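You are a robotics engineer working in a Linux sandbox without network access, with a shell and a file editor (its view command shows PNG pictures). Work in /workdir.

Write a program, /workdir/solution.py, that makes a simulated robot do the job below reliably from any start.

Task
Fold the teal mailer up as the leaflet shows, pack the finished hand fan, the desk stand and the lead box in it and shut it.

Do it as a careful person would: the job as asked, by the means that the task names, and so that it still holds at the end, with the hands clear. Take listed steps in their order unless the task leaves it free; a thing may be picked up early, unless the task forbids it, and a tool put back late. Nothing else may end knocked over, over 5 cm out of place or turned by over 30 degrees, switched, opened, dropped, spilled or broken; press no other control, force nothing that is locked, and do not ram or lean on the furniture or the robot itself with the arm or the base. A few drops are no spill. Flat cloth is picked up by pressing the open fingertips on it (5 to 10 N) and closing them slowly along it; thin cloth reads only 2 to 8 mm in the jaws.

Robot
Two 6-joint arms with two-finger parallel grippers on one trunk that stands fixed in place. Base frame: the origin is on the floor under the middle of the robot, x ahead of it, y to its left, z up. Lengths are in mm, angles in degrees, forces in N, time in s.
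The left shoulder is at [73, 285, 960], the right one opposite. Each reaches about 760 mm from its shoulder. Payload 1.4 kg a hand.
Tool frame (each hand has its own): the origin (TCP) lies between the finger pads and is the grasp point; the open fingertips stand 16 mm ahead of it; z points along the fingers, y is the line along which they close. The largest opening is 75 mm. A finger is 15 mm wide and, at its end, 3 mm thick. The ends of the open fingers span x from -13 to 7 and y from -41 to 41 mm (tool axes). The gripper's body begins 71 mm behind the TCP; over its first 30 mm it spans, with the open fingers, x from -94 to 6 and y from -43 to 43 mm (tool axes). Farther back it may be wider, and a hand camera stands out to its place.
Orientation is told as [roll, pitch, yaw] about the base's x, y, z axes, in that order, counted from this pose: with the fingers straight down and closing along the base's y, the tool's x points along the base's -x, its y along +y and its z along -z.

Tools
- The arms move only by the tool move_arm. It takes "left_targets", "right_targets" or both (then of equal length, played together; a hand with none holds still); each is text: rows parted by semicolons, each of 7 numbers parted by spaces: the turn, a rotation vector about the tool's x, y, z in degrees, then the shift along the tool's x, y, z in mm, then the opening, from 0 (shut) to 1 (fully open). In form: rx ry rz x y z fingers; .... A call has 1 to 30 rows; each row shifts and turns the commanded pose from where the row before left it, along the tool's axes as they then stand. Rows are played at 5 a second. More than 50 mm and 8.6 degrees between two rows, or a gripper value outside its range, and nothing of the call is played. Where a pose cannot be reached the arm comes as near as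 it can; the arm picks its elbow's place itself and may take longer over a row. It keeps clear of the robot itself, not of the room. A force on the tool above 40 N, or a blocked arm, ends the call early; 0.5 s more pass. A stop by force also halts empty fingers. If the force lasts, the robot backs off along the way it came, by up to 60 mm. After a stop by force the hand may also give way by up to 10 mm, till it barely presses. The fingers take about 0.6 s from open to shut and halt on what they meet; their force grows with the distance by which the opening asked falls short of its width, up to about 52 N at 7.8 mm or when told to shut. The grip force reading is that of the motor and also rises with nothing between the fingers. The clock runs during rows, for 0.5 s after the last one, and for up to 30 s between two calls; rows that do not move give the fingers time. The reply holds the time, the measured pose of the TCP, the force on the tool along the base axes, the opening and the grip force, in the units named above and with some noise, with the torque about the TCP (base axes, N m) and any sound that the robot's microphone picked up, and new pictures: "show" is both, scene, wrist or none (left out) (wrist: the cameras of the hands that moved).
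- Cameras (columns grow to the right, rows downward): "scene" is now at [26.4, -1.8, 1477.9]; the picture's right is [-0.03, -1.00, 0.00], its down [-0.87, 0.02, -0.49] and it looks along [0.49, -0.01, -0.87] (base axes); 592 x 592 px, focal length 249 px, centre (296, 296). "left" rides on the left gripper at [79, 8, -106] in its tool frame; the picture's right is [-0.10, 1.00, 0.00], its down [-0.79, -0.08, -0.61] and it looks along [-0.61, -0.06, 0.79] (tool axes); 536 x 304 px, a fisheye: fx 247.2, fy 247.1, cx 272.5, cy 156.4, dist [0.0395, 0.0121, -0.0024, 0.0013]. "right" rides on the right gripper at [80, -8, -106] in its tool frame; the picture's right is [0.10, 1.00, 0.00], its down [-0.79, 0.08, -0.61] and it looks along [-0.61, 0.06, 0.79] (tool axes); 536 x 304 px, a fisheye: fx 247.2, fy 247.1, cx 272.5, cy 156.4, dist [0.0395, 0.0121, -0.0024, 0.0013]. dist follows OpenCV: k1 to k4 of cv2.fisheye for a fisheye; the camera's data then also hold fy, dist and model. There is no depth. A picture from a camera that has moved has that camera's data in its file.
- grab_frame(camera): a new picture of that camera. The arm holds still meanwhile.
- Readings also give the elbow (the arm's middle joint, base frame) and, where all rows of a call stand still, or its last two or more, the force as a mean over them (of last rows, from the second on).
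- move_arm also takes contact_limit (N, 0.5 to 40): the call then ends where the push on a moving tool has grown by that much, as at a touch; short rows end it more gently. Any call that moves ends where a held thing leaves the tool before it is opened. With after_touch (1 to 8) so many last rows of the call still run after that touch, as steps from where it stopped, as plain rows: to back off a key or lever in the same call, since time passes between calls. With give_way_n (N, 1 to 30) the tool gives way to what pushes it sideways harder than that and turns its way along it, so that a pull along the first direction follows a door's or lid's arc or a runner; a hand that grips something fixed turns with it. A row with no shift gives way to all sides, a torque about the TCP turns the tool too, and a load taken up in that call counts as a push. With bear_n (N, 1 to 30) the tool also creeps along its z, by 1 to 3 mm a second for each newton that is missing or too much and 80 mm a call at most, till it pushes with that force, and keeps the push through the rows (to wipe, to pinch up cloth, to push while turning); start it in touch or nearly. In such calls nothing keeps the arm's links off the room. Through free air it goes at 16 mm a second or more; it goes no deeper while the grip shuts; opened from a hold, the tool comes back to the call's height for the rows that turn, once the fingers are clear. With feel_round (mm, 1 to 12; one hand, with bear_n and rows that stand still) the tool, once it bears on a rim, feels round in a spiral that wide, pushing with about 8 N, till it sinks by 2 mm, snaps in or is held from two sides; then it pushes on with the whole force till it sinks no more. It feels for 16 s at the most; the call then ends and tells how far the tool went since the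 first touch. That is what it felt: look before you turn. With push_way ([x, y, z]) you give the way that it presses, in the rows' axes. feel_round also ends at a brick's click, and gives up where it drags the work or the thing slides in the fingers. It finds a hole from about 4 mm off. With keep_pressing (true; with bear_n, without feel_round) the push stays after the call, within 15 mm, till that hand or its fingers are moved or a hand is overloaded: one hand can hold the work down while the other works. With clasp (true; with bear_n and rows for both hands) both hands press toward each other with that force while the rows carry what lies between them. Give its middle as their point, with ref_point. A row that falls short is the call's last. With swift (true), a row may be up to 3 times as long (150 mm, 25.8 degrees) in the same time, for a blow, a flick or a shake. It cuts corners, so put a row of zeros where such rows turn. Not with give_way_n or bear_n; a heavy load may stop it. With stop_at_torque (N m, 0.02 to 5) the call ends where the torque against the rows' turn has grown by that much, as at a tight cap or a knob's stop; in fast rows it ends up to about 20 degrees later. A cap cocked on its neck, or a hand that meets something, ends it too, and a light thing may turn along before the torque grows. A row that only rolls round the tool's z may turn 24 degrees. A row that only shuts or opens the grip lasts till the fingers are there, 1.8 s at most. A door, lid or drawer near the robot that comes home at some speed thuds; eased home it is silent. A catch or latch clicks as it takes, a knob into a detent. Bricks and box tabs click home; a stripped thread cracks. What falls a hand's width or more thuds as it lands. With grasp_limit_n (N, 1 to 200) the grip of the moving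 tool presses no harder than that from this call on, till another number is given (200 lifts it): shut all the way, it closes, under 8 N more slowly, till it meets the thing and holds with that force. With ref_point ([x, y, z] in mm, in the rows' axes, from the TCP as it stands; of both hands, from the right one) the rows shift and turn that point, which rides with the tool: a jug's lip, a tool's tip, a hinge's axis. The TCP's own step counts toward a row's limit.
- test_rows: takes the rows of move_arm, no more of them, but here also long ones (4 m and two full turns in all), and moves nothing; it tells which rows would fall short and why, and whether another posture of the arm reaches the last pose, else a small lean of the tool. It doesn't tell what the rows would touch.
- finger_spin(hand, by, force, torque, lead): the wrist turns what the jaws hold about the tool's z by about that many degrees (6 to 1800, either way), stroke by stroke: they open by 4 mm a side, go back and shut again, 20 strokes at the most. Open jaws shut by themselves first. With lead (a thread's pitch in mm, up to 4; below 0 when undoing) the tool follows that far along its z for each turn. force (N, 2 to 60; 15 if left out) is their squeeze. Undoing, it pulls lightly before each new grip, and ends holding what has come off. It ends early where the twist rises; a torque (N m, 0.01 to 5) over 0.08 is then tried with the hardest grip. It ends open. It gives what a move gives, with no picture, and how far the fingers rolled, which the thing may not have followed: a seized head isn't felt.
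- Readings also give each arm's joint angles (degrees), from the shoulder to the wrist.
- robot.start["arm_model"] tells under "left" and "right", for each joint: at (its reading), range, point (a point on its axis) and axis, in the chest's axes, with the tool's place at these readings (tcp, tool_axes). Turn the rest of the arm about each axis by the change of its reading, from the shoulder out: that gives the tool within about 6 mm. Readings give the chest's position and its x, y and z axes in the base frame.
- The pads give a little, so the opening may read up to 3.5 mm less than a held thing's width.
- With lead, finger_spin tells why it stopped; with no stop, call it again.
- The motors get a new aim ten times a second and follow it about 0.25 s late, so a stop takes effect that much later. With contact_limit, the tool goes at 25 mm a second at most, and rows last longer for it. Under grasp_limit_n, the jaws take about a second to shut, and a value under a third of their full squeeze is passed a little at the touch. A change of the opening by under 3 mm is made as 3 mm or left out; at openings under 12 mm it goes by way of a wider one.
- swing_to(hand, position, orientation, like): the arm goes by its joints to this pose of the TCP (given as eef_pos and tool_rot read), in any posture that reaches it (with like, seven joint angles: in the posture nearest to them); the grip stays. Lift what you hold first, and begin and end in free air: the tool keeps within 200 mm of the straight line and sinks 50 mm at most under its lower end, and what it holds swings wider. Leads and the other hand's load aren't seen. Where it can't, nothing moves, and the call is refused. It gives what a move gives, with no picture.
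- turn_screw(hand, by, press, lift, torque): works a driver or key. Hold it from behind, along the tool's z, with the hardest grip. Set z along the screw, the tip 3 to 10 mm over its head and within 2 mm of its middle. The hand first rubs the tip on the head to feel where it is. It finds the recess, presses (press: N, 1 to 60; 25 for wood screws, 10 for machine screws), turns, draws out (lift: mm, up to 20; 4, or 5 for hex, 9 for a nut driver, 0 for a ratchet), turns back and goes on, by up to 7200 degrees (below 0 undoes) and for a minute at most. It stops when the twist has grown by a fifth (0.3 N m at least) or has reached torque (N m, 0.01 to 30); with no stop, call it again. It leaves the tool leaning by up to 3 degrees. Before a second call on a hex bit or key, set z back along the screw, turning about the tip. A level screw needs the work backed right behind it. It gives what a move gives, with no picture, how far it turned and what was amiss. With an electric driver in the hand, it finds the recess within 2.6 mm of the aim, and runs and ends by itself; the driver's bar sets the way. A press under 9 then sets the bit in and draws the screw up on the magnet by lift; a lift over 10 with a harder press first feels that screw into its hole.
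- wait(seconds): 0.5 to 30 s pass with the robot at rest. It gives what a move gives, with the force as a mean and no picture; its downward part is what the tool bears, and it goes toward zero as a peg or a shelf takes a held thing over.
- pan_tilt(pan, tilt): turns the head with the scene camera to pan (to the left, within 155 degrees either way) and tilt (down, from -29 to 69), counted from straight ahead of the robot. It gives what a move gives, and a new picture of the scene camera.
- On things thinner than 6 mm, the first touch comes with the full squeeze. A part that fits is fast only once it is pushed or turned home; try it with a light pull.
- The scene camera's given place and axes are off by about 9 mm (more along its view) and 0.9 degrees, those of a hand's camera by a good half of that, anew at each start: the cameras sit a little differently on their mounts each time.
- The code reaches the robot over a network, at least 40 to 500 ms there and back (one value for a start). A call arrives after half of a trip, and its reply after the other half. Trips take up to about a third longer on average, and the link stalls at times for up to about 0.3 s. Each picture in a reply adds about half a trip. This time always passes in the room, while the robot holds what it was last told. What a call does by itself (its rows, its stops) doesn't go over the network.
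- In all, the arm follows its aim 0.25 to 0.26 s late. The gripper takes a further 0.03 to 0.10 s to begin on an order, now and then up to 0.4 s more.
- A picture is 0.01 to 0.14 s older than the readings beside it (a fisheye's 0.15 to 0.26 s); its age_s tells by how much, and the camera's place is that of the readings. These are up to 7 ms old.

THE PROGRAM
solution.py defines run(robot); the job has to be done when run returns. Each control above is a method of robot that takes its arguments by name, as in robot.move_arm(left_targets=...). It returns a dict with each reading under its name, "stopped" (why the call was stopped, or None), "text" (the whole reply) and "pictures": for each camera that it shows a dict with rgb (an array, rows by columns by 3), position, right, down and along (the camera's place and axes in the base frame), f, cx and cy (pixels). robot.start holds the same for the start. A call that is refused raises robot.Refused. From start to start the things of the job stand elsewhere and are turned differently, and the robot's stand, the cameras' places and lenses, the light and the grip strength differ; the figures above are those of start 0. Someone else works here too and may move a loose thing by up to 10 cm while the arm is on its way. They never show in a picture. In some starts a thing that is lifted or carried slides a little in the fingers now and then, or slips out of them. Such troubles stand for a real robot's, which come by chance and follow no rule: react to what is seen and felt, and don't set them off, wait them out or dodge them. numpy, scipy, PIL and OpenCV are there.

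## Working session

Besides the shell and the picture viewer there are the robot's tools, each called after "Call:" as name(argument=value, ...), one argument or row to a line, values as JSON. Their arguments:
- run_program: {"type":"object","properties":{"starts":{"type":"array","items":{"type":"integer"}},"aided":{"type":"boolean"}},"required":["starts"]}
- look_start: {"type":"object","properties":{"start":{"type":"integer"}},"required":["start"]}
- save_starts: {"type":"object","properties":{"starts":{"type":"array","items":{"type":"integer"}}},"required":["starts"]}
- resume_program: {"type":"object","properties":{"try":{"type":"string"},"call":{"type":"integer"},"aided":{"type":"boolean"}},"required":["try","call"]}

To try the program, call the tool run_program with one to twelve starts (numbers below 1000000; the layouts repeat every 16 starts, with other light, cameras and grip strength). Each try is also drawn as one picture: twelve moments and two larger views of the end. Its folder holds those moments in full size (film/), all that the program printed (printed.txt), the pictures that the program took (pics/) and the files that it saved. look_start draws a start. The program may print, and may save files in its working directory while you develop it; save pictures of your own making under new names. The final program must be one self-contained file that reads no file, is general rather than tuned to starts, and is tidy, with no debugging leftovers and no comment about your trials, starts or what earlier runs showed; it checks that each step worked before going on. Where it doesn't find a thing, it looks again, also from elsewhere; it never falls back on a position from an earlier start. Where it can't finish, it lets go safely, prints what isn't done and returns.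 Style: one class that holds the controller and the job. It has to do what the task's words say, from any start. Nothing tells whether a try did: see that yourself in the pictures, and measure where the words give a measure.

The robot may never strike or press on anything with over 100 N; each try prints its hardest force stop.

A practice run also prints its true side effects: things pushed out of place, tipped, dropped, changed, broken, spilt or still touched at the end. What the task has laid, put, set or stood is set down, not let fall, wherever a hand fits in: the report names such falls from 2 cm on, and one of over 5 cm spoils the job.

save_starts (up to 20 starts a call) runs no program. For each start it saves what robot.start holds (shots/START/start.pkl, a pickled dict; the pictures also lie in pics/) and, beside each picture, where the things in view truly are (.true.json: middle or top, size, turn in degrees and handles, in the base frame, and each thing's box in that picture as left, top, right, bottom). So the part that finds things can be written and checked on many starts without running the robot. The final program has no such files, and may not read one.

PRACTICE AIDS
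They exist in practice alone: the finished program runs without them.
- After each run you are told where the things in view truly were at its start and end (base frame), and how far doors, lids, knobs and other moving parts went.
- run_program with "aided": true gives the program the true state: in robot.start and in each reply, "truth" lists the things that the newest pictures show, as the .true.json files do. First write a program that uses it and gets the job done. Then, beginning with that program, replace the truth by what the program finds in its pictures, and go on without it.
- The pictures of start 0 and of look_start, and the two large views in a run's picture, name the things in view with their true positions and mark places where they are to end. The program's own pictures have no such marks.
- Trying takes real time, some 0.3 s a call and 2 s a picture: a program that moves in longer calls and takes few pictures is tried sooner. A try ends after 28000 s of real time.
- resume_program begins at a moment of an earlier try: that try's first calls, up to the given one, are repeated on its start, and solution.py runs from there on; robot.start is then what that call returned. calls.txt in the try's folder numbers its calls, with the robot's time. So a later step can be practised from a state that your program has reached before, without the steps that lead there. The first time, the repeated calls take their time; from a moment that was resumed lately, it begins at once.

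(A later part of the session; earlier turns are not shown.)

```bash
cd /workdir; cat dev/g2.py dev/g3.py
```

```text
    # ------------------------------------------------------------------ hand poses in the box frame

    def way(self, hand, point, lean, opening=None, push=(0, 0, 0), spot=TIP):
        """A waypoint that is told as for the left hand, and mirrored for the right one.

        The lean is (outward, toward the robot, camera turned outward); the spot of the tool
        comes to the point.
        """
        mirror = vec(1, SIDE[hand], 1)
        R = lean if np.ndim(lean) == 2 else leaning(*lean)
        return self.at(mirror * point, R * mirror * mirror[:, None], opening, mirror * push, mirror * spot)

    def go(self, hand, *points, **options):
        return self.move(**{hand: [self.way(hand, *point) for point in points]}, **options)

    def hold(self, hand, point, lean, force=11):
        """Press the box's floor down with the shut fingertips."""
        x, y = point
        self.go(hand, ((x, y + 40, 100), lean, 0), step=40)
        self.land(hand, (x, y, 3), lean, 0, TIP)
        self.go(hand, ((x, y, 3), lean, 0, (0, 0, -force)), step=6)
        self.held = hand, (x, y), lean, force

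    def let_go(self):
        hand, (x, y), lean, _ = self.held
        self.go(hand, ((x, y, 3), lean), ((x, y + 40, 100), lean), step=35)
        self.held = None

    def land(self, hand, point, lean, opening, spot, force=4):
        """Bring a spot of the tool down on what lies at a point, slowly at the end."""
        point, free = vec(*point), (0, 0, 0)
        self.go(hand, (point + 28 * Z, lean, opening, free, spot), step=22)
        self.go(hand, (point + 11 * Z, lean, opening, free, spot), step=9)
        self.go(hand, (point, lean, opening, (0, 0, -force), spot), step=3.5)

    def lift_edge(self, hand, hinge, outward, length, lean, opening, spot, force, angle):
        """Raise a flat panel to an angle by a fingertip that presses on its cut edge."""
        def way(a, push, beyond=0.0):
            return hinge + (length + beyond) * (outward * cosd(a) + Z * sind(a)), lean, opening, push, spot

        self.land(hand, way(0, 0, 8)[0], lean, opening, spot, 1.5)
        self.go(hand, way(0, -force[0] * outward - 1 * Z), step=4)
        self.go(hand, *[way(a, -np.interp(a, (0, angle), force) * outward + Z * min(a / 8, 1.5))
                        for a in np.linspace(0, angle, 9)[1:]], step=4)
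        self.note_step(f'edge {angle}', hand, spot)
        return way

    def pry(self, hand, hinge, outward, length, lean, spot, force):
        """Bend a flat panel so that it stays a little off the table and a fingertip gets under it."""
        way = self.lift_edge(hand, hinge, outward, length, lean, 1, spot, (force, 0.75 * force), 28)
        self.call('wait', seconds=1)
        self.go(hand, way(20, -0.5 * force * outward), way(12, (0, 0, 0), 12), step=6)
        self.note_step('left', hand, spot)

    def carry(self, x, y, yaw, grips):
        """Slide the mailer to a place with both hands, which are on it at the given waypoints."""
        def spots():
            return np.array([self.to_base(self.where(hand))[:2] for hand in HANDS])

        first, start = spots(), np.r_[self.origin[:2], self.yaw]
        aim = now = start
        for _ in range(3):
            rest = vec(x, y, yaw) - now
            if np.linalg.norm(rest * (1, 1, 3)) < 6:
                break
            ways = {hand: [] for hand in HANDS}
            for *place, self.yaw in np.linspace(aim, aim + rest, 2 + int(abs(rest[2]) / 6))[1:]:
                self.origin = vec(*place, TABLE)
                for hand in HANDS:
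                    p, R, opening, push = self.way(hand, *grips[hand])
                    drag = p - (ways[hand] or [self.goal[hand]])[-1][0]
                    ways[hand].append((p, R, opening, push + 3.5 * drag / (np.linalg.norm(drag) + 2)))
            self.move(**ways, step=10)
            aim, last = aim + rest, spots()
            spin = np.angle(complex(*(last[1] - last[0])) / complex(*(first[1] - first[0])), deg=True)
            now = np.r_[last.mean(0) + turn(Z, spin)[:2, :2] @ (start[:2] - first.mean(0)), start[2] + spin]
            self.debug('carried', now)
        self.origin, self.yaw = vec(*now[:2], TABLE), now[2]
        self.move(**{hand: [self.way(hand, *grips[hand])] for hand in HANDS}, step=10)

    def both(self, *points, **options):
        return self.move(**{hand: [self.way(hand, *point) for point in points] for hand in HANDS}, **options)

    def slide_box(self, x, y, yaw=0.0, half=150):
        """Slide the mailer over the table under the shut fingertips of both hands."""
        lean = (20, 5, 85)
        self.both(((-15, half + 50, 110), lean, 0), step=40)
        self.both(((-15, half, 30), lean), step=22)
        self.both(((-15, half, 14), lean), step=9)
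        press = ((-15, half, 3), lean, 0, (0, 0, -5))
        self.both(press, step=3.5)
        self.carry(x, y, yaw, {hand: press for hand in HANDS})
        self.note_step('slid', 'left')
        self.both(((-15, half, 3), lean), ((-15, half + 50, 110), lean), step=25)

    def relax(self, hand):
        """Take the hand's present pose as its goal, so that it no longer pulls."""
        self.move(**{hand: [(*self.pose(hand), None, np.zeros(3))]})

    @staticmethod
    def on_wing(wall, wing, twist, opening=0.0, push=(0, 0, 0), back=0.0, lid=0.0):
        """The waypoint of a hand that has the lid by a wing, at these angles of back wall and wing."""
        R = turn(Z, -twist) @ turn(X, -90) @ DOWN
        point = vec(0, 101.7, 0) + turn(X, wing) @ (vec(73, 36 if twist < 10 else 30, 0) - back * R[:, 2])
        T = turn(Y, -wall - lid)
        return vec(64 + 65 * cosd(wall), 0, 1.5 + 65 * sind(wall)) + T @ point, T @ turn(X, wing) @ R, opening, push, (0, 0, 4)

    @staticmethod
    def on_front_wall(wall, opening=0.0, push=(0, 0, 0), back=0.0, tilt=0.0, flat=0.0):
        """The waypoint of a hand that has the front wall, with the floor tilted up about the back wall's crease."""
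        R = turn(Y, tilt + wall - 90) @ leaning(33, 0, 90)
        point = vec(64, 0, 1.5) + turn(Y, tilt) @ (vec(-128, 68, 0) + 44 * vec(-cosd(wall - flat), 0, sind(wall - flat)))
        return point - back * R[:, 2], R, opening, push, (0, 0, 4)

    def pinch(self, hand, point):
        """Shut the fingers at a waypoint, and tell whether card is between them."""
        self.go(hand, point, point, point)
        return 1 < self.reading[hand + '_opening'] < 6

    def take_wing(self, hand):
        """Pry up one of the lid's wings and pinch it."""
        way = self.on_wing
        self.hold(OTHER[hand], (190, 70), (25, 15, 60))
        twist = np.interp(self.origin[0], (315, 385), (-12, -20))
        hinge, steep = vec(206, 101.7, 0), way(0, 73, twist)[1]
        self.go(hand, ((197, 170, 70), steep, 1, (0, 0, 0), OUTER_TIP), step=40)
        self.pry(hand, hinge, Y, 56.3, steep, OUTER_TIP, 8)
        self.lift_edge(hand, hinge, Y, 54, steep, 0.4, (0, 15, 16), (5, 1), 48)
        self.go(hand, way(0, 58, twist, 0.2, back=20), way(0, 58, twist, 0.2), step=6)
        if not self.pinch(hand, way(0, 58, twist)):
            raise Failed('the wing was missed')
        self.note_step('pinch', hand)
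        self.let_go()
        return twist

    def lift_back_wall(self, hand, twist):
        """Raise lid and back wall half way, and take the wing anew with the hand turned for the rest."""
        way = self.on_wing
        self.go(hand, *[way(a, np.interp(a, (20, 45, 65), (58, 45, 30)), twist,
                            push=min(a / 25, 2 + a / 60) * vec(-sind(a), 0, cosd(a))) for a in np.linspace(5, 60, 12)], step=12)
        self.call('wait', seconds=3)
        self.note_step('bw 60', hand)
        self.go(hand, way(42, 35, twist), way(42, 35, twist, 0.16), way(42, 35, twist, 0.16), way(42, 32, 21, 0.16, back=-10), step=10)
        if not self.pinch(hand, way(42, 32, 21, back=-10)):
            raise Failed('the wing slipped')
        self.note_step('regrip', hand, cam=1)

    def overbend_back_wall(self, hand):
        """Bend the back wall so far that it springs back to about upright."""
        def way(wall, down, ahead):
            return self.on_wing(wall, np.interp(wall, (45, 65, 90, 150), (30, 15, -3, -12)), 21,
                                push=ahead * vec(-sind(wall), 0, cosd(wall)) - down * Z, lid=np.interp(wall, (135, 160), (0, -7)))

        for part in np.array_split(np.linspace(54, 160, 18), 4):
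            self.go(hand, *[way(a, np.interp(a, (70, 95), (0, 7)), 2 + a / 60) for a in part], step=12)
            self.note_step(f'bw {part[-1]:.0f}', hand)
        self.call('wait', seconds=6)
        self.note_step('held', hand)
        self.go(hand, *[way(a, (a - 80) / 12, 0) for a in (150, 130, 115, 100, 90)], step=18)
        self.note_step('back', hand)

    def raise_back_wall(self, hand):
        twist = self.take_wing(hand)
        self.hold(OTHER[hand], (4, 166), (23, 18, -50))
        self.note_step('holder', OTHER[hand])
        self.lift_back_wall(hand, twist)
        self.overbend_back_wall(hand)

    def note_grip(self, hand, hinged=True):
        """Note how the hand lies on the front wall, or on a fixed wall, while the floor is on the table."""
        p, R = self.pose(hand)
        R = self.axes().T @ R
        normal = R[:, 1] * np.sign(R[0, 1])
        T = turn(Y, math.degrees(math.atan2(normal[0], normal[2]))) if hinged else np.eye(3)
        self.grip = hand, T.T @ (self.to_box(p) - FRONT_CREASE), T.T @ R, hinged

    def follow_grip(self):
        """Tell the mailer's place from the hand that holds it."""
        hand, p, R, _ = self.grip
        place, axes = self.pose(hand)
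        across = axes @ R.T @ Y
        self.yaw = math.degrees(math.atan2(-across[0], across[1]))
        self.origin = (place - axes @ R.T @ p - self.axes() @ FRONT_CREASE) * (1, 1, 0) + TABLE * Z
        self.debug('  grip says', self.origin, round(self.yaw, 1))

    def steady(self, wall=88, down=8, heel=0):
        """The waypoint of the hand that holds the mailer; heel lifts the left side."""
        _, p, R, hinged = self.grip
        T, H, edge = turn(Y, wall * hinged), turn(X, heel), vec(0, -113 * np.sign(heel), 0)
        return self.at(edge + H @ (FRONT_CREASE + T @ p - edge), H @ T @ R, 0, -down * Z, (0, 0, 0))

    def steer(self, *points, **options):
        return self.move(**{self.grip[0]: points}, **options)

    def shift_box(self, x, y):
        """Slide the mailer to a place by its front wall, square to the robot."""
        self.steer(self.steady(down=2), step=10)
        self.origin, self.yaw = vec(x, y, TABLE), 0.0
        self.steer(self.steady(down=2), self.steady(), step=14)
        self.locate()
        self.note_grip(self.grip[0], self.grip[3])
        self.steer(self.steady())

    def raise_front_wall(self, hand):
        """Tip the mailer back by its lid, take the front wall, set the floor down and bend the wall past upright."""
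        other, way = OTHER[hand], self.on_front_wall
        self.let_go()
        self.origin, self.yaw = vec(345, 10 * SIDE[hand], TABLE), 0.0
        self.go(other, *[self.on_wing(a, np.interp(a, (38, 80), (25, 0)), 21) for a in (78, 64, 50, 38)], step=14)
        self.note_step('tipped', other)
        away = [self.way(other, *self.on_wing(38, 25, 21, 0.3, back=back)) for back in (0, 0, 50)]
        self.locate()
        tilt = self.tilt
        bend = 56 - tilt
        self.go(hand, way(bend, 0.9, back=80, tilt=tilt, flat=0.8 * bend), step=40)
        self.go(hand, way(bend, 0.9, tilt=tilt, flat=0.8 * bend), step=12)
        self.note_step('round', hand, cam=1)
        if not self.pinch(hand, way(bend, tilt=tilt, flat=0.4 * bend)):
            raise Failed('the front wall was missed')
        self.note_step('front pinch', hand)
        self.move(**{other: away + [self.way(other, (110, 290, 170), (35, 10, 20))]}, step=25)
        self.note_step('released', hand)
        self.go(hand, *[way(90 - (90 - bend) * t / tilt, tilt=t, push=(0, 0, 9 * t / tilt - 9)) for t in np.linspace(tilt, 0, 5)[1:]], step=12)
        self.locate()
        self.note_grip(hand)
        self.note_step('down', hand)
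        self.steer(*[self.steady(a, 9) for a in (90, 100, 108)], step=10)
        self.call('wait', seconds=5)
        self.note_step('fw 120', hand)
        self.steer(self.steady(100, 6), self.steady(90, 4), step=14)
        self.note_step('fw 90', hand)

    def fold_ears(self, hand, far=158):
        """Push the two ears on this hand's side far in, so that they spring back to square."""
        for end, leans, height, ahead in ((1, [(46, 30, -15), (43, 34, -32), (42, 36, -40)], 32, 1.5),
                                          (-1, [(14, 14, 0), (12, 20, 0), (8, 6, 0)], 45, 10.5)):
            def way(a, radius=44, up=0.0, force=0.0):
                along, inward = vec(-end * sind(a), cosd(a), 0), vec(-end * cosd(a), -sind(a), 0)
                lean = [np.interp(a, (0, 90, 150), part) for part in zip(*leans)]
                return vec(64 * end, 109.8, height + up) + radius * along - 7 * inward, lean, 0, force * inward

            self.go(hand, ((60 * end, 235, 115), leans[0], 0), ((103 * end, 205, height + 18), leans[0]), step=35)
            aim = far - 22
            self.go(hand, way(-35, 54), *[way(a, force=1 + a / 100) for a in np.linspace(0, aim, 10)], step=14)
            for _ in range(3):
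                x, y, _ = (self.where(hand) * (-end, SIDE[hand], 1)) + (64, -109.8, 0)
                short = far - math.degrees(math.atan2(x, y) % (2 * math.pi) + math.asin(ahead / math.hypot(x, y)))
                self.note_step(f'ear {end} {far - short:.0f}', hand)
                if short < 2:
                    break
                aim += min(short, 20)
                self.go(hand, way(aim, force=2.5), step=6)
            self.call('wait', seconds=3)
            self.note_step(f'ear {end}', hand, cam=1)
            self.go(hand, way(120), way(90, up=15), ((0, 185, 95), (25, 24, 0)), step=20)
            self.note_step('ear left', hand)

    def roll_side_wall(self, hand):
        """Raise a side panel, roll its inner wall over the ears and squeeze it home."""
        def way(outer, top, lean, opening=0.0, reach=43.0, force=0.0, off=3.0):
            angles = outer + top * vec(0, 0.5, 1)
            along = np.array([vec(0, cosd(a), sind(a)) for a in angles])
            normal = np.cross(X, along[2])
            point = vec(-22, 113.3, 1.5) + vec(65, 6.7, reach) @ along - off * normal
            return point, (lean, 18, 0), opening, force * normal, (0, -37.5 * opening, 16)

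        lean = (52, 10, 0)
        self.go(hand, ((-35, 280, 110), lean, 0), step=35)
        self.steer(self.steady(70, 1, 8 * SIDE[hand]), step=14)
        self.go(hand, ((-35, 275, 14), lean), ((-35, 228, 12), lean), step=14)
        self.note_step('under', hand, cam=1)
        self.move(**{hand: [self.way(hand, (-35, 222, 22), lean)], self.grip[0]: [self.steady(70, down=7)]}, step=10)
        self.note_step('lowered', hand, cam=1)
        self.go(hand, way(25, 6, 52, off=10), way(45, 18, 50, off=6), way(65, 28, 42, force=1), step=12)
        self.note_step('65', hand)
        self.go(hand, way(82, 38, 32, force=1), step=12)
        self.steer(self.steady(90, down=9), step=12)
        self.follow_grip()
        self.go(hand, way(90, 55, 18, 0.5, force=1.5), step=12)
        self.note_step('90', hand)
        self.go(hand, way(90, 75, 2, 0.9, force=2), way(90, 95, -12, 1, force=3), step=10)
        self.note_step('over', hand, cam=1)
        self.go(hand, way(90, 110, -12, 1, force=4), way(90, 122, -10, 0.95, force=4), step=8)
        self.note_step('astride', hand, cam=1)
        final = (-22, 110, 24), (0, 18, 0), 0, (0, 0, -3)
        self.go(hand, *[((-22, y, z), (lean, 18, 0), opening, (0, 0, -3))
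                        for y, z, lean, opening in ((103, 32, -9, 0.8), (104, 29, -7, 0.62), (106, 26, -4, 0.42), (108, 24, -2, 0.22))], step=8)
        self.note_step('closing', hand, cam=1)
        self.go(hand, final, final, final, step=8)
        self.note_step('squeezed', hand)
        press = (-22, 110, 27), (0, 18, 0), 0, (0, 0, -21)
        self.go(hand, press, step=8)
        heard = ''.join(self.go(hand, press, press, grasp_limit_n=limit)['text'] for limit in (14, 9))
        self.note_step(f'pressed {heard.count("click")}', hand)
        self.move(**{hand: [(*self.pose(hand), 0, np.zeros(3))]}, grasp_limit_n=200, step=12)
        self.note_step('relaxed', hand)

    def hand_over(self, hand):
        """Hold the mailer by the finished side wall, and let go of the front wall."""
        other = OTHER[hand]
        self.follow_grip()
        self.note_grip(hand, hinged=False)
        self.steer(self.steady())
        self.go(other, self.on_front_wall(90, 0.3), self.on_front_wall(90, 0.3), self.on_front_wall(90, 0.3, back=50), step=20)
        self.note_step('handed over', hand)
```

```bash
cd /workdir; cat dev/g4.py dev/g5.py dev/g6.py; echo ------; cat dev/dbg.py dev/mk.py dev/lg.sh
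```

```text
    # ------------------------------------------------------------------ the things

    def travel(self, hand, *points, **options):
        """Go through waypoints in straight lines, turning the hand the way that its joints allow."""
        way, (p0, R0) = [], self.goal[hand]
        for p, R, *rest in points:
            q0, q1 = self.joints_for(hand, p0, R0), self.joints_for(hand, p, R)
            if abs(q1[5] - q0[5]) > 70:
                way += [(p0 + t * (p - p0), forward(hand, q0 + t * (q1 - q0))[1], *rest) for t in (1 / 3, 2 / 3)]
            way.append((p, R, *rest))
            p0, R0 = p, R
        return self.move(**{hand: way}, **{'step': 35, **options})

    @staticmethod
    def grasp(name, flip, pitch, roll):
        """The TCP's pose in a thing's own frame; the fan's x points to the end of its handle."""
        R = turn(X, roll) @ turn(Z, 180 * flip) @ turn(Y, pitch) @ DOWN
        along = max(2, -8 + 38 * math.tan(math.radians(38 + pitch if flip else -pitch))) if name == FAN else 0
        return vec(along, 0, 7 + 22 * abs(sind(roll))) - 16 * R[:, 2], R

    def reaches(self, name, way, place, axes):
        """Whether the arm gets to a thing that lies so, with this way (flip, pitch, roll) of holding it."""
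        p, R = self.grasp(name, *way)
        clear = (p + np.array([[-95, 0, -50], [93, 0, -106]]) @ R.T)[:, 2].min() > 30 and p[0] < 60
        return clear and min(slack(THINGS[name][2], place + axes @ p + up * Z, axes @ R) for up in (0, 60)) > 7

    def take(self, name, way):
        """Pick a thing up; tells whether it is in the hand."""
        _, width, hand, squeeze = THINGS[name]
        place, axes = self.find(name)
        p, R = self.grasp(name, *way)
        p, R, opening = place + axes @ p, axes @ R, (width + 28) / 75
        self.debug('grasp', way)
        self.travel(hand, (p - 70 * R[:, 2] + 20 * Z, R, opening, np.zeros(3)))
        self.move(**{hand: [(p - 30 * R[:, 2], R), (p, R)]}, step=14)
        self.settle(hand)
        self.move(**{hand: [(p, R, 0)] * 5}, grasp_limit_n=squeeze)
        self.note_step('shut', hand, cam=1)
        self.carried = name, *way
        self.move(**{hand: [(p + 22 * Z, R)]}, step=12)
        return -4 < self.reading[hand + '_opening'] - width < 12

    def set_aside(self, name, spot):
        """Move a thing to a spot on the table, turned so that it is easy to take from there."""
        _, width, hand, _ = THINGS[name]
        place, axes = self.find(name)
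        ways = sorted(itertools.product((0, 1), range(-50, 51, 10), range(-20, 21, 5)),
                      key=lambda way: 12 * way[0] * (name == FAN) + abs(way[1] + 5) + 1.5 * abs(way[2]))
        way, yaw = next((way, yaw) for way in ways if self.reaches(name, way, place, axes)
                        for yaw in sorted(range(-180, 180, 15), key=lambda yaw: abs(sind(yaw)) + abs(yaw) / 900)
                        if self.reaches(name, way, spot, turn(Z, yaw)))
        if not self.take(name, way):
            raise Failed('missed')
        p, R = self.grasp(name, *way)
        p, R = spot + turn(Z, yaw) @ p, turn(Z, yaw) @ R
        self.travel(hand, (p + 22 * Z, R), step=28)
        self.move(**{hand: [(p - 1 * Z, R, 0, -1.5 * Z)]}, step=6)
        self.carried = None
        self.move(**{hand: [(p, R, (width + 24) / 75, np.zeros(3))] * 3 + [(p - 70 * R[:, 2] + 20 * Z, R)]}, step=20)
        self.note_step('aside', hand, cam=1)

    def take_for_packing(self, name, pitch):
        place, axes = self.find(name)
        way = next(way for way in ((0, pitch, 0), (1, pitch, 0)) if self.reaches(name, way, place, axes))
        if not self.take(name, way):
            raise Failed('missed')

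    def carrying(self, point, axes, opening=0.0, push=(0, 0, 0)):
        """The waypoint that has the carried thing at this pose of the box frame."""
        p, R = self.grasp(*self.carried)
        return self.at(point + axes @ p, axes @ R, opening, push, (0, 0, 0))

    def pack_small(self, name, y):
        """Lay a small thing along the back wall; the hand leans to keep clear of the lid."""
        hand, way = 'right', self.carrying
        self.take_for_packing(name, -20)
        level = turn(Z, 90 + 180 * self.carried[1])
        tilted = turn(Y, -28) @ level
        self.travel(hand, way(vec(-10, min(self.where(hand)[1], -270), 75), level), way(vec(-15, -190, 100), turn(Y, -15) @ level),
                    way(vec(-10, y, 95), tilted), way(vec(14, y, 60), tilted))
        self.settle(hand)
        self.note_step('over', hand, cam=1)
        self.move(**{hand: [way(vec(39, y, 26), tilted)]}, step=12)
        self.move(**{hand: [way(vec(41, y, 12), tilted, push=-1.5 * Z)]}, step=5)
        self.note_step('down', hand, cam=1)
        self.items()
        opening = (THINGS[name][1] + 9) / 75
        away = [way(vec(x, y, z), tilted, opening) for x, z in ((41, 13), (41, 13), (41, 13), (30, 40), (-5, 100))]
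        self.carried = None
        self.move(**{hand: away}, step=16)
        self.note_step('away', hand, cam=1)
        self.go(hand, ((-20, 280, 130), (0, 10, 70)), step=35)
        self.items()

    def pack_fan(self):
        """Lay the fan along the front wall."""
        hand, way = 'left', self.carrying
        self.take_for_packing(FAN, 0)
        level = turn(Z, -90 + 180 * self.carried[1])
        self.travel(hand, way(vec(-12, max(self.where(hand)[1], 300), 50), level), way(vec(-12, 230, 92), level), way(vec(-10, 0, 90), level))
        self.settle(hand)
        self.note_step('over', hand, cam=1)
        self.items()
        self.move(**{hand: [way(vec(-10, 0, 48), level), way(vec(-19, 0, 40), level), way(vec(-19, 0, 16), level)]}, step=10)
        self.move(**{hand: [way(vec(-19, 0, 3), level, push=-2 * Z)]}, step=5)
        self.note_step('down', hand, cam=1)
        away = [way(vec(x, 0, z), level, 0.6) for x, z in ((-19, 4), (-19, 4), (-19, 4), (-15, 40), (-15, 100))]
        self.carried = None
        self.move(**{hand: away}, step=16)
        self.note_step('away', hand, cam=1)
        self.go(hand, ((-20, 280, 130), (0, 10, 70)), step=35)
        self.items()

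    # ------------------------------------------------------------------ shutting

    @staticmethod
    def on_lid(lid, point):
        """A point of the lid's frame (from its crease outward, left, inward) in the box frame."""
        return vec(64.5, 0, 66.5) + turn(Y, -90 - lid) @ point

    def hold_side_wall(self, hand):
        """Pinch a finished side wall from above."""
        lean = (0, 25, 0)
        self.go(hand, ((-55, 200, 130), lean, 0.4), ((-48, 112, 95), lean, 0.4), step=35)
        self.go(hand, ((-40, 112, 72), lean, 0.4), ((-30, 111, 40), lean, 0.4), step=14)
        self.go(hand, *[((-30, 110, 40), lean, 0)] * 3, grasp_limit_n=200)
        self.note_grip(hand, hinged=False)
        self.note_step('side wall', hand)

    def leave_side_wall(self, hand):
        lean = (0, 25, 0)
        self.relax(hand)
        self.go(hand, *[((-30, 111, 40), lean, 0.35)] * 2, ((-50, 112, 100), lean, 0.35), ((-50, 200, 130), lean), step=18)

    def fold_flap(self, hand):
        """Pinch the tuck flap from its side and fold it in, while the lid leans back."""
        def way(lid, flap, opening=0.0, force=0.0, back=0.0):
            R = turn(Z, -8) @ turn(X, -90) @ DOWN
            point = vec(124.7, 0, 0) + turn(Y, -flap) @ (vec(24, 58, 0) - back * R[:, 2])
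            return self.on_lid(lid, point), turn(Y, -90 - lid - flap) @ R, opening, force * vec(cosd(lid), 0, sind(lid))

        self.go(hand, ((45, 260, 215), (60, 10, 10), 0.6), way(1, 0, 0.6, back=70), step=35)
        self.go(hand, way(1, 0, 0.6), step=14)
        self.go(hand, *[way(1, 0)] * 3, grasp_limit_n=200)
        self.note_step('flap', hand)
        for part in (((-3, 20), (-6, 40), (-10, 60)), ((-14, 80), (-18, 100), (-22, 118))):
            self.go(hand, *[way(lid, flap, force=2 + flap / 35) for lid, flap in part], step=14)
            self.note_step(f'flap {part[-1]}', hand)
        self.call('wait', seconds=4)
        self.note_step('held', hand)
        self.go(hand, way(-8, 90, force=2), way(0, 68), way(0, 64, 0.45), way(0, 64, 0.45), way(0, 64, 0.45, back=75), step=16)
        self.note_step('released', hand)

    def at_wing(self, lid, wing, hand, opening=0.0, force=0.0, down=0.0, back=0.0, off=0.0, twist=21):
        R = turn(X, hand) @ turn(Z, -twist) @ turn(X, -90) @ DOWN
        point = vec(80, 101.7, 0) + turn(X, wing) @ vec(0, 33, -1.5 - off) - back * R[:, 2]
        T = turn(Y, -90 - lid)
        push = force * T @ turn(X, wing) @ Z - down * Z
        return self.on_lid(lid, point), turn(Y, -90 - 0.2 * lid) @ R, opening, push, (0, 37.5 * opening + 1, 16)

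    def tuck_wings(self, last=58):
        """Fold both wings in a pinch, push them on with the outer fingers and draw the lid down by them."""
        way = self.at_wing
        self.both(((0, 270, 170), (45, 10, 20), 0.7), way(1, 2, 2, 0.7, back=50, off=25), step=35)
        self.both(way(1, 2, 2, 0.7, off=25), step=14)
        self.both(*[way(1, 2, 2)] * 3, grasp_limit_n=200)
        self.note_step('wings', 'left')
        self.both(*[way(lid, a, a, down=1.5) for lid, a in ((1, 20), (2, 40), (3, 55), (4, 68))], step=14)
        self.note_step('folded', 'left')
        self.both(*[way(5 + 8 * t, 70 + 28 * t, 68 - 30 * t, 0.1 + 0.5 * t, 3 + 4 * t, 1.5) for t in np.linspace(0, 1, 9)], step=10)
        self.note_step('opened', 'left')
        self.both(way(20, 100, 15, 0.6, 7.5, 2, twist=28), step=10)
        self.note_step('turned', 'left')
        for part in ((27, 34), (42, 50, last)):
            self.both(*[way(lid, 100, 10, 0.6, 7.5, 2.5, twist=35) for lid in part], step=8)
            self.note_step(f'lid {part[-1]}', 'left')
        self.call('wait', seconds=3)
        self.both(way(last, 90, 10, 0.6, 1, 1, twist=35), way(last - 4, 90, 10, 0.6, off=35, twist=35), step=12)
        self.note_step('off', 'left')

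    # ------------------------------------------------------------------ finding

    def classify(self, picture):
        """Tell bare table, teal card and lilac apart by their colours against the table's.

        For the last two, each pixel gets its share of that colour, and whether that share tells anything.
        """
        rgb = cv2.GaussianBlur(picture['rgb'].astype(np.float32), (0, 0), 0.7)
        r, g, b = np.moveaxis(rgb / self.table_colour[picture['name']], -1, 0)
        red, blue = (r - g) / (r + g + 0.1), (b - g) / (b + g + 0.1)
        table = ((np.abs(red) < 0.04) | (rgb[..., 0] > 245) & (red < 0)) & (np.abs(blue) < 0.045) & (g > 0.3)
        card = (red < -0.22) & (blue < 0.145)
        lilac = (red + blue > 0.15) & (red > -0.06) & (red < 0.09) & (g > 0.2)
        picture['table'] = table
        picture['card'] = np.clip(-red / 0.3 - 0.1, 0, 1), table | card | grown(table, 2) & grown(card, 2)
        rest = table | card
        share = np.clip(np.where(grown(card, 2), 1 + red / 0.3, blue / 0.15 - 0.15), 0, 1)
        picture['lilac'] = np.where(rest, 0, np.where(lilac, 1, share)), rest | lilac | grown(rest, 2) & grown(lilac, 2)

    @staticmethod
    def ground_map(picture, mask, height=0.0):
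        return np.nan_to_num(sample(mask.astype(np.float32), project(picture, *picture['view'], GROUND + height * Z))) > 0.5

    @staticmethod
    def covered(picture, solids):
        return paint([project(picture, *picture['view'], solid) for solid in solids], picture['table'].shape) > 0

    def mailer(self):
        return placed(folded(self.angles), self.origin, self.axes())

    def thing(self, name):
        return placed(SHAPES[name], *self.places[name])

    def locate(self, picture=None, **doubts):
        """Fit the mailer's place, and the angles of the creases that are named with their doubts, to a scene picture."""
        picture = picture or self.shot('scene')
        names = list({**{name: 0 for name, angle in self.angles.items() if angle}, **doubts})

        def solids(x):
            return placed(folded(dict(zip(names, x[3:]))), vec(*x[:2], TABLE), turn(Z, x[2]))

        guess = np.r_[self.origin[:2], self.yaw, [self.angles.get(name, 0) for name in names]]
        spread = np.r_[25, 25, 8, [doubts.get(name, 2.5) for name in names]]
        x, shown, belied = fit_shape(picture, 'card', solids, guess, spread, self.other_teal)
        self.origin, self.yaw = vec(*x[:2], TABLE), x[2]
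        self.angles.update({name: angle for name, angle in zip(names, x[3:]) if name in doubts})
        self.located(shown, belied, doubts)
        return shown, belied
------
import pickle, time, base64
np.set_printoptions(precision=1, suppress=True, linewidth=200)
_log=open('log.txt','w')
def print(*a):
    _log.write(' '.join(map(str,a))+'\n'); _log.flush()
KEEP=None
class Dev(MailerJob):
    ncall=0
    def __init__(s,robot,state=None):
        s.truth={}; s.rec=[]; s.snaps={}
        super().__init__(robot); s.note(robot.start)
        if state:
            s.__dict__.update(pickle.loads(base64.b64decode(state)))
    def note(s,r):
        for t in r.get('truth') or []: s.truth[t['name'].replace('teal mailer ','')]=dict(t,t=r.get('t'),n=s.ncall+1)
    def snap(s):
        s.snaps[s.ncall]=pickle.dumps({k:v for k,v in s.__dict__.items() if k not in('robot','reading','rec','snaps')})
    def call(s,control,**a):
        r=super().call(control,**a); s.note(r); s.ncall+=1
        extra=[l for l in r['text'].split('\n') if not l.startswith(('t:','left_','right_','chest','head','left joints','right joints','stops so far'))]
        if r.get('stopped') or (extra and control!='grab_frame'): print('  #',s.ncall,control,extra or r.get('stopped'))
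        s.rec.append(dict(n=s.ncall,control=control,args=a,cmd=dict(s.command),goal=dict(s.goal),push=dict(s.push),heading=dict(s.heading),r={k:v for k,v in r.items() if k!='pictures'},pics={k:{a:b for a,b in v.items() if a!='rgb'} for k,v in r.get('pictures',{}).items()},box=(s.origin,s.yaw)))
        if (r.get('stopped') and 'force' in r['stopped'] or 'out of reach' in r['text']) and not getattr(s,'tough',0): raise RuntimeError('stop')
        return r
    def mark(s,tag):
        s.snap(); print('== MARK',tag,'call',s.ncall,'t',s.reading['t'])
    def save(s):
        pickle.dump(dict(rec=s.rec,snaps=s.snaps),open('rec.pkl','wb'))
    def ang(s,tag=''):
        t=s.reading['t']; m=s.truth.get('teal mailer')
        if not m: return
        short=lambda n:''.join(w[0] for w in n.split())
        print(f'[{s.ncall}]',tag,'| box',*(int(v) for v in m['centre']),int(m['yaw']+90),m['tilt'],' '.join(f"{short(n)}={v['now']:.0f}" for n,v in sorted(s.truth.items()) if 'now' in v and v['t']==t and abs(v['now'])>=1))
    def rep(s,h,spot=(0,0,16)):
        p,R=s.pose(h); g,G=s.goal[h]
        return f"{h[0]} {s.where(h,spot)} e={s.axes().T@(p+R@vec(*spot)-g-G@vec(*spot))} r={np.linalg.norm(to_rotvec(R@G.T)):.1f} F={s.axes().T@vec(*s.reading[h+'_wrist_force'])} o={s.reading[h+'_opening']}"
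    def note_step(s,tag,hand,spot=(0,0,16),cam=None):
        s.call('grab_frame',camera='scene'); n=s.ncall
        if cam or getattr(s,'wrist',0): s.call('grab_frame',camera=hand)
        s.snap()
        m=s.truth['teal mailer']; short=lambda n:''.join(w[0] for w in n.split()).replace('llw','lwing').replace('rlw','rwing')
        t=s.reading['t']
        print(f"[{s.ncall} {t:.0f}s] {tag}:",s.rep(hand,vec(*spot)*vec(1,SIDE[hand],1)),'| box',*(int(v) for v in m['centre']),int(m['yaw']+90),m['tilt'],' '.join(f"{short(k)}={v['now']:.0f}" for k,v in sorted(s.truth.items()) if 'now' in v and v.get('n',0)>=n and abs(v['now'])>=2),s.tabs())
    def tabs(s):
        out=''
        for h in HANDS:
            try: a=np.cumsum([s.truth[f'{h} {n}']['now'] for n in ('outer wall','wall top','inner wall')])
            except KeyError: continue
            if a[2]>240: out+=f" tab{h[0]}={113.3+vec(65,6.7,67)@np.cos(np.radians(a)):.1f},{1.5+vec(65,6.7,67)@np.sin(np.radians(a)):.1f}"
        return out
    def debug(s,*a): print(*a)
    def truebox(s):
        m=s.truth['teal mailer']; s.origin=vec(*m['centre'][:2],TABLE)+getattr(s,'dO',0); s.yaw=m['yaw']+90+getattr(s,'dY',0)
    def locate(s):
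        s.call('grab_frame',camera='scene'); s.truebox(); s.tilt=s.truth['teal mailer']['tilt']; s.origin=s.to_base((-64*(1-cosd(s.tilt)),0,0))
    def find(s,name):
        t=s.truth[name]; return vec(*t['centre'][:2],TABLE),turn(Z,t['yaw'])
    def items(s):
        s.call('grab_frame',camera='scene'); m=s.truth['teal mailer']; A=turn(Z,m['yaw']+90)
        print('   items',{n[-4:]:(*((vec(*s.truth[n]['centre'])-vec(*m['centre'][:2],740))@A).round().astype(int).tolist(),int(s.truth[n]['yaw']-m['yaw']-90),s.truth[n]['tilt']) for n in THINGS})
    def two(s,tag,cam=None):
        s.note_step(tag,'left',(0,37.5*s.opening['left']+1,16),cam); print('       ',s.rep('right',(0,-37.5*s.opening['right']-1,16)))
    def tie(s):
        m=s.truth['teal mailer']; s.dO=s.origin-vec(*m['centre'][:2],TABLE); s.dY=s.yaw-m['yaw']-90; print('tie',s.dO,s.dY)
def run(robot):
    s=Dev(robot,globals().get('STATE'))
    try: exp(s)
    except Exception:
        import traceback,sys; e=sys.exc_info(); print('EXC',repr(e[1]),[f'{f.name}:{f.lineno}' for f in traceback.extract_tb(e[2])])
    s.mark('end'); s.save()
#!/usr/bin/env python3
# mk.py exp.py [run_dir call]  -> builds a development solution.py
import sys,pickle,base64,glob
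src=''.join(open(f).read() for f in sorted(glob.glob('/workdir/dev/g[0-8].py')))+open('/workdir/dev/dbg.py').read()+'\n'+open('/workdir/dev/'+sys.argv[1]).read()
if len(sys.argv)>2:
    run=sorted(glob.glob(f'/workdir/runs/{sys.argv[2]}*'))[0]
    sn=pickle.load(open(run+'/rec.pkl','rb'))['snaps']; n=int(sys.argv[3]) if len(sys.argv)>3 else max(sn)
    src+='\nSTATE=%r\n'%base64.b64encode(sn[n]).decode(); print(run.split('/')[-1],'call',n)
open('/workdir/solution.py','w').write(src); compile(src,'s','exec')
#!/bin/bash
cat /workdir/runs/$1*/log.txt | sed 's/ \(fw\|l[fb]e\|liw\|low\|lwt\|r[fb]e\|riw\|row\|rwt\|tab.\)=[-0-9.,]*//g'
```

```bash
cd /workdir; for f in e17 e18 e19 e21 e22_ok; do echo "#### $f"; cat dev/$f.py; done; echo; cat dev/col.py dev/tp.py
```

```text
#### e17
def exp(s):
    h='left'; w=s.on_wing
    s.steer(s.steady(70)); s.follow_grip()
    s.go(h,((60,260,170),(45,10,20),0.7),w(72,6,21,0.7,back=55),step=35); s.go(h,w(72,6,21,0.7),step=14)
    s.pinch(h,w(72,6,21)); s.note_step('wing',h)
    for top in (100,116):
        s.go(h,*[w(a,-4,21,push=2*vec(-sind(a),0,cosd(a))) for a in np.linspace(80,top,4)],step=12); s.call('wait',seconds=4); s.note_step(f'top {top}',h)
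        s.go(h,w(top,-4,21,0.8),w(top,-4,21,0.8),w(92,-4,21,0.8),w(84,-4,21,0.8),step=12); s.note_step('free',h)
        s.call('wait',seconds=8); s.note_step('later',h)
        if top<110: s.pinch(h,w(80,0,21))
    s.go(h,w(84,-4,21,0.8,back=60),((20,270,150),(45,10,20),0),step=25); s.note_step('away',h)
    s.roll_side_wall('left')
#### e18
def exp(s):
    s.tough=1; s.truebox()
    L=(0,18,0)
    s.both(((-22,110,26),L,0.4),((-22,110,26),L,0.4),((-22,110,95),L,0.4),((-12,110,92),L,0),((-10,110,88),L,0),step=20); s.note_step('up','right')
    s.both(((-10,110,76),L,0),step=8); s.both(((-10,110,69),L,0,(0,0,-6)),((-10,110,69),L,0,(0,0,-20)),step=4); s.note_step('pressed','right')
    s.both(((-10,110,69),L,0),((-20,130,120),L,1),step=15); s.note_step('off','right')
    def look(h,p,near,yaw=0):
        R=leaning(0,near,yaw); m=vec(1,SIDE[h],1); R=R*m*m[:,None]
        s.move(**{h:[(vec(*p),R,1.0,np.zeros(3)),()]},step=40); s.call('grab_frame',camera=h)
    look('left',(560,225,850),35); look('left',(620,225,820),30)
    look('left',(600,-20,900),75)
    look('right',(500,-400,830),0); look('right',(480,-400,790),30)
    s.park('left','right'); s.note_step('parked','left')
#### e19
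def exp(s):
    s.truebox(); s.go('right',((-20,280,130),(0,10,70)),step=35)
    s.pack_small(STAND,20); s.truebox(); s.set_aside(FAN,vec(500,340,740)); s.items(); s.pack_fan(); s.note_step('packed','left')
#### e21
def astride(s,lid,wing,width=55,force=0.0,press=0.0,out=0.0,a=15,twist=45,d=33):
    R=turn(X,-a)@turn(Z,-twist)@np.column_stack([X,Z,-Y])
    point=vec(88,101.7,0)+turn(X,wing)@vec(0,d,-1.5)+out*Y
    T=turn(Y,-90-lid)
    return s.on_lid(lid,point),T@R,width/75,T@vec(0,-force,press),(5,width/2+1,16)
MailerJob.astride=astride
def stage(s):
    way=s.astride
    s.both(way(2,65,out=45),step=30); s.two('near')
    s.both(way(2,65,force=1),way(2,80,force=3),way(2,98,force=6,a=18),step=8); s.two('in',1)
    s.both(way(8,98,42,force=6,a=20,press=1),way(20,98,40,force=6,a=22,press=2),step=8); s.two('20')
    s.both(way(32,98,40,force=6,a=25,press=2),way(42,98,40,force=6,a=25,press=2.5),step=8); s.two('42',1)
    s.both(way(58,96,40,force=6,a=25,press=3),step=8); s.two('58',1)
def exp(s):
    way=s.at_wing
    s.call('wait',seconds=3); s.two('held')
    s.both(way(2,60,45,0.6,off=10),way(2,45,35,0.6,off=25,back=45),step=14); s.two('off')
    s.both(((10,250,200),(45,10,30),0.7),step=30); s.locate(); s.two('up')
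    stage(s)
#### e22_ok

def on_flap(s,lid,along,width,force=0.0,press=0.0,depth=36):
    R=leaning(5,lid-45,90); T=turn(Y,-90-lid)
    return s.on_lid(lid,vec(along,0,depth)),R,width/75,T@(-force*unit((along,0,0.5*depth))+press*Z),(0,-width/2-1,16)
MailerJob.on_flap=on_flap
def exp(s):
    way=lambda *a,**k:s.way('left',*s.on_flap(*a,**k))
    BL=(48,-4,25); stop=lambda f:s.way('right',(73,15,40),BL,0,(-f,0,0))
    s.move(left=[way(20,150,54)],right=[s.way('right',(90,170,110),BL,0),s.way('right',(100,25,48),BL,0)],step=30)
    s.move(left=[way(30,150,54),way(42,150,54,press=1)],right=[stop(0),stop(0.5)],step=9); s.note_step('A','left')
    force=5
    s.move(left=[way(43,130,54,2,1),way(45,107,52,force,1.5)],right=[stop(1.5),stop(2.5)],step=8)
    for lid in (47,50,52,54):
        x,_,z=s.where('left',(0,-27,16))-s.on_lid(0,(0,0,0)); rho=math.hypot(x,z)
        s.note_step(f'rho {rho:.0f} force {force:.1f}','left')
        if abs(rho-113)<2 and lid>50: break
        force=np.clip(force+0.3*(rho-113),2,13)
        s.move(left=[way(lid,107,52,force,1.5)],step=8)
    s.move(left=[way(62,107,52,force,2)],step=8); s.note_step('62','left',cam=1)
    s.move(left=[way(70,107,52,force,2)],step=8); s.note_step('70','left',cam=1)
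    s.move(left=[way(73,120,58,1,2),way(73,130,62,0,1)],right=[stop(0)],step=8); s.note_step('loose','left')
    s.move(left=[way(66,137,62),way(50,140,62)],step=12); s.note_step('off','left')
    s.go('left',((-35,10,140),(15,0,30),0),step=25)
    s.go('left',((-25,0,110),(15,0,30)),((-30,0,68),(15,0,30),0,(0,0,-3)),step=8); s.note_step('pressed 3','left')
    s.go('left',((-30,0,68),(15,0,30),0,(0,0,-9)),step=8); s.call('wait',seconds=5); s.note_step('pressed 9','left')
    s.go('left',((-30,0,100),(15,0,30)),((-40,200,150),(15,0,30)),step=20); s.note_step('away','left')
    s.go('right',((95,25,48),BL),((90,170,110),BL),step=20)
    s.call('wait',seconds=10); s.note_step('later','left'); s.items()

exec(open('/workdir/dev/sim.py').read())
L=pickle.load(open('/workdir/dev/layouts.pkl','rb'))
np.set_printoptions(precision=2)
def table_colour(pic,o,yaw):
    pts,ways=along_polygon(np.c_[BLANK,np.zeros(len(BLANK))],10)
    P=(pts+22*np.cross(Z,ways))@turn(Z,yaw).T+o
    uv=project(pic,*pic['view'],P); c=np.array([sample(pic['rgb'][...,i].astype(float),uv) for i in range(3)]).T
    c=c[~np.isnan(c[:,0])]; c=c[(c[:,0]>c[:,2]*1.05)&(c[:,0]>70)]
    return np.median(c,0)
ims=[]
for n in range(16):
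    st=pickle.load(open(f'/workdir/shots/{n}/start.pkl','rb')); pic=st['pictures']['scene']; pic['view']=(vec(*pic['position']),camera_axes(pic))
    o=vec(*L[n]['o'],TABLE); t=table_colour(pic,o,L[n]['yaw'])
    r,g,b=np.moveaxis(cv2.GaussianBlur(pic['rgb'].astype(np.float32),(0,0),0.7)/t,-1,0)
    u,v=(r-g)/(r+g+.1),(b-g)/(b+g+.1)
    teal=(u<-0.25)&(v<0.2); lil=(u+v>0.16)&(u<0.1)&(u>-0.06)
    print(n,t,pic['f'],'teal',np.percentile(u[teal],[25,50,75]),np.percentile(v[teal],[10,50,90]),'lilac',lil.sum(),np.median(u[lil]).round(2),np.percentile(v[lil],[25,50,90]))
    im=np.dstack([128+v*450,np.clip(g*128,0,255)*0+128-(u+v)*0,128+u*450]); im=np.clip(im,0,255).astype(np.uint8)
    im=np.zeros_like(im)+40; im[(np.abs(u)<0.035)&(np.abs(v)<0.045)&(g>0.3)]=(150,190,220); im[teal]=(160,160,0); im[lil]=(255,80,255)
    im=cv2.resize(im[120:400,60:560],None,fx=0.69,fy=0.69,interpolation=cv2.INTER_AREA); ims.append(im)
cv2.imwrite('/workdir/view/a.png',np.vstack([np.hstack(ims[i:i+4]) for i in range(0,16,4)]))
exec(open('/workdir/dev/ov.py').read().split("if __name__")[0])
import time
N={'fw':'front','bw':'back','lid':'lid','tf':'flap'}
for h in HANDS:
    for k,n in (('fe','front_ear'),('be','back_ear'),('ow','outer'),('wt','top'),('iw','inner'),('lw','wing')): N[h[0]+k]=f'{h}_{n}'
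Rec.located=lambda s,*a:None
rng=np.random.default_rng(1)
ims=[]
for arg in sys.argv[1:]:
    run,calls,free=arg.split(':'); s=Rec(run); free=free.split(',') if free else []
    ns=[n for n,r in s.rec.items() if 'scene' in r['pics'] and n in s.snaps or 'scene' in r['pics'] and n+1 in s.snaps]
    for n in ns[slice(*[int(v) if v else None for v in calls.split('/')])]:
        pic=s.load(n); s.table_colour={'scene':vec(165,148,123)}; s.classify(pic); s.other_teal=np.zeros((592,592),bool); s.other_teal[:222]=True
        o,yaw,a=s.true; a={N[k]:v for k,v in a.items()}; a['floor']=s.truth['teal mailer']['tilt']; o=o+turn(Z,yaw)@vec(-64*(1-cosd(a['floor'])),0,0)
        if a['floor']<3: a['floor']=0
        s.origin=o+vec(*rng.normal(size=2)*14,0); s.yaw=yaw+rng.normal()*4; s.angles={k:(v+rng.normal()*(8 if k in free else 2) if abs(v)>3 or k in free else 0) for k,v in a.items()}
        t=time.time(); q=s.locate(pic,**{k:12 for k in free}); t=time.time()-t
        print(run,n,(s.origin-o)[:2],round(s.yaw-yaw,1),{k:f"{a.get(k,0):.0f}{s.angles[k]-a.get(k,0):+.0f}" for k in free},np.round(np.array(q)*100),round(t,1))
        im=cv2.resize(pic['rgb'][...,::-1],None,fx=1.5,fy=1.5); m=cv2.resize(s.covered(pic,s.mailer()).astype(np.uint8),None,fx=1.5,fy=1.5); im[grown(m,1)&(m==0)]=(0,0,255); ims.append(im[290:540,330:610])
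while len(ims)%5: ims.append(ims[0]*0)
cv2.imwrite('/workdir/view/a.png',np.vstack([np.hstack(ims[i:i+5]) for i in range(0,len(ims),5)]))
```

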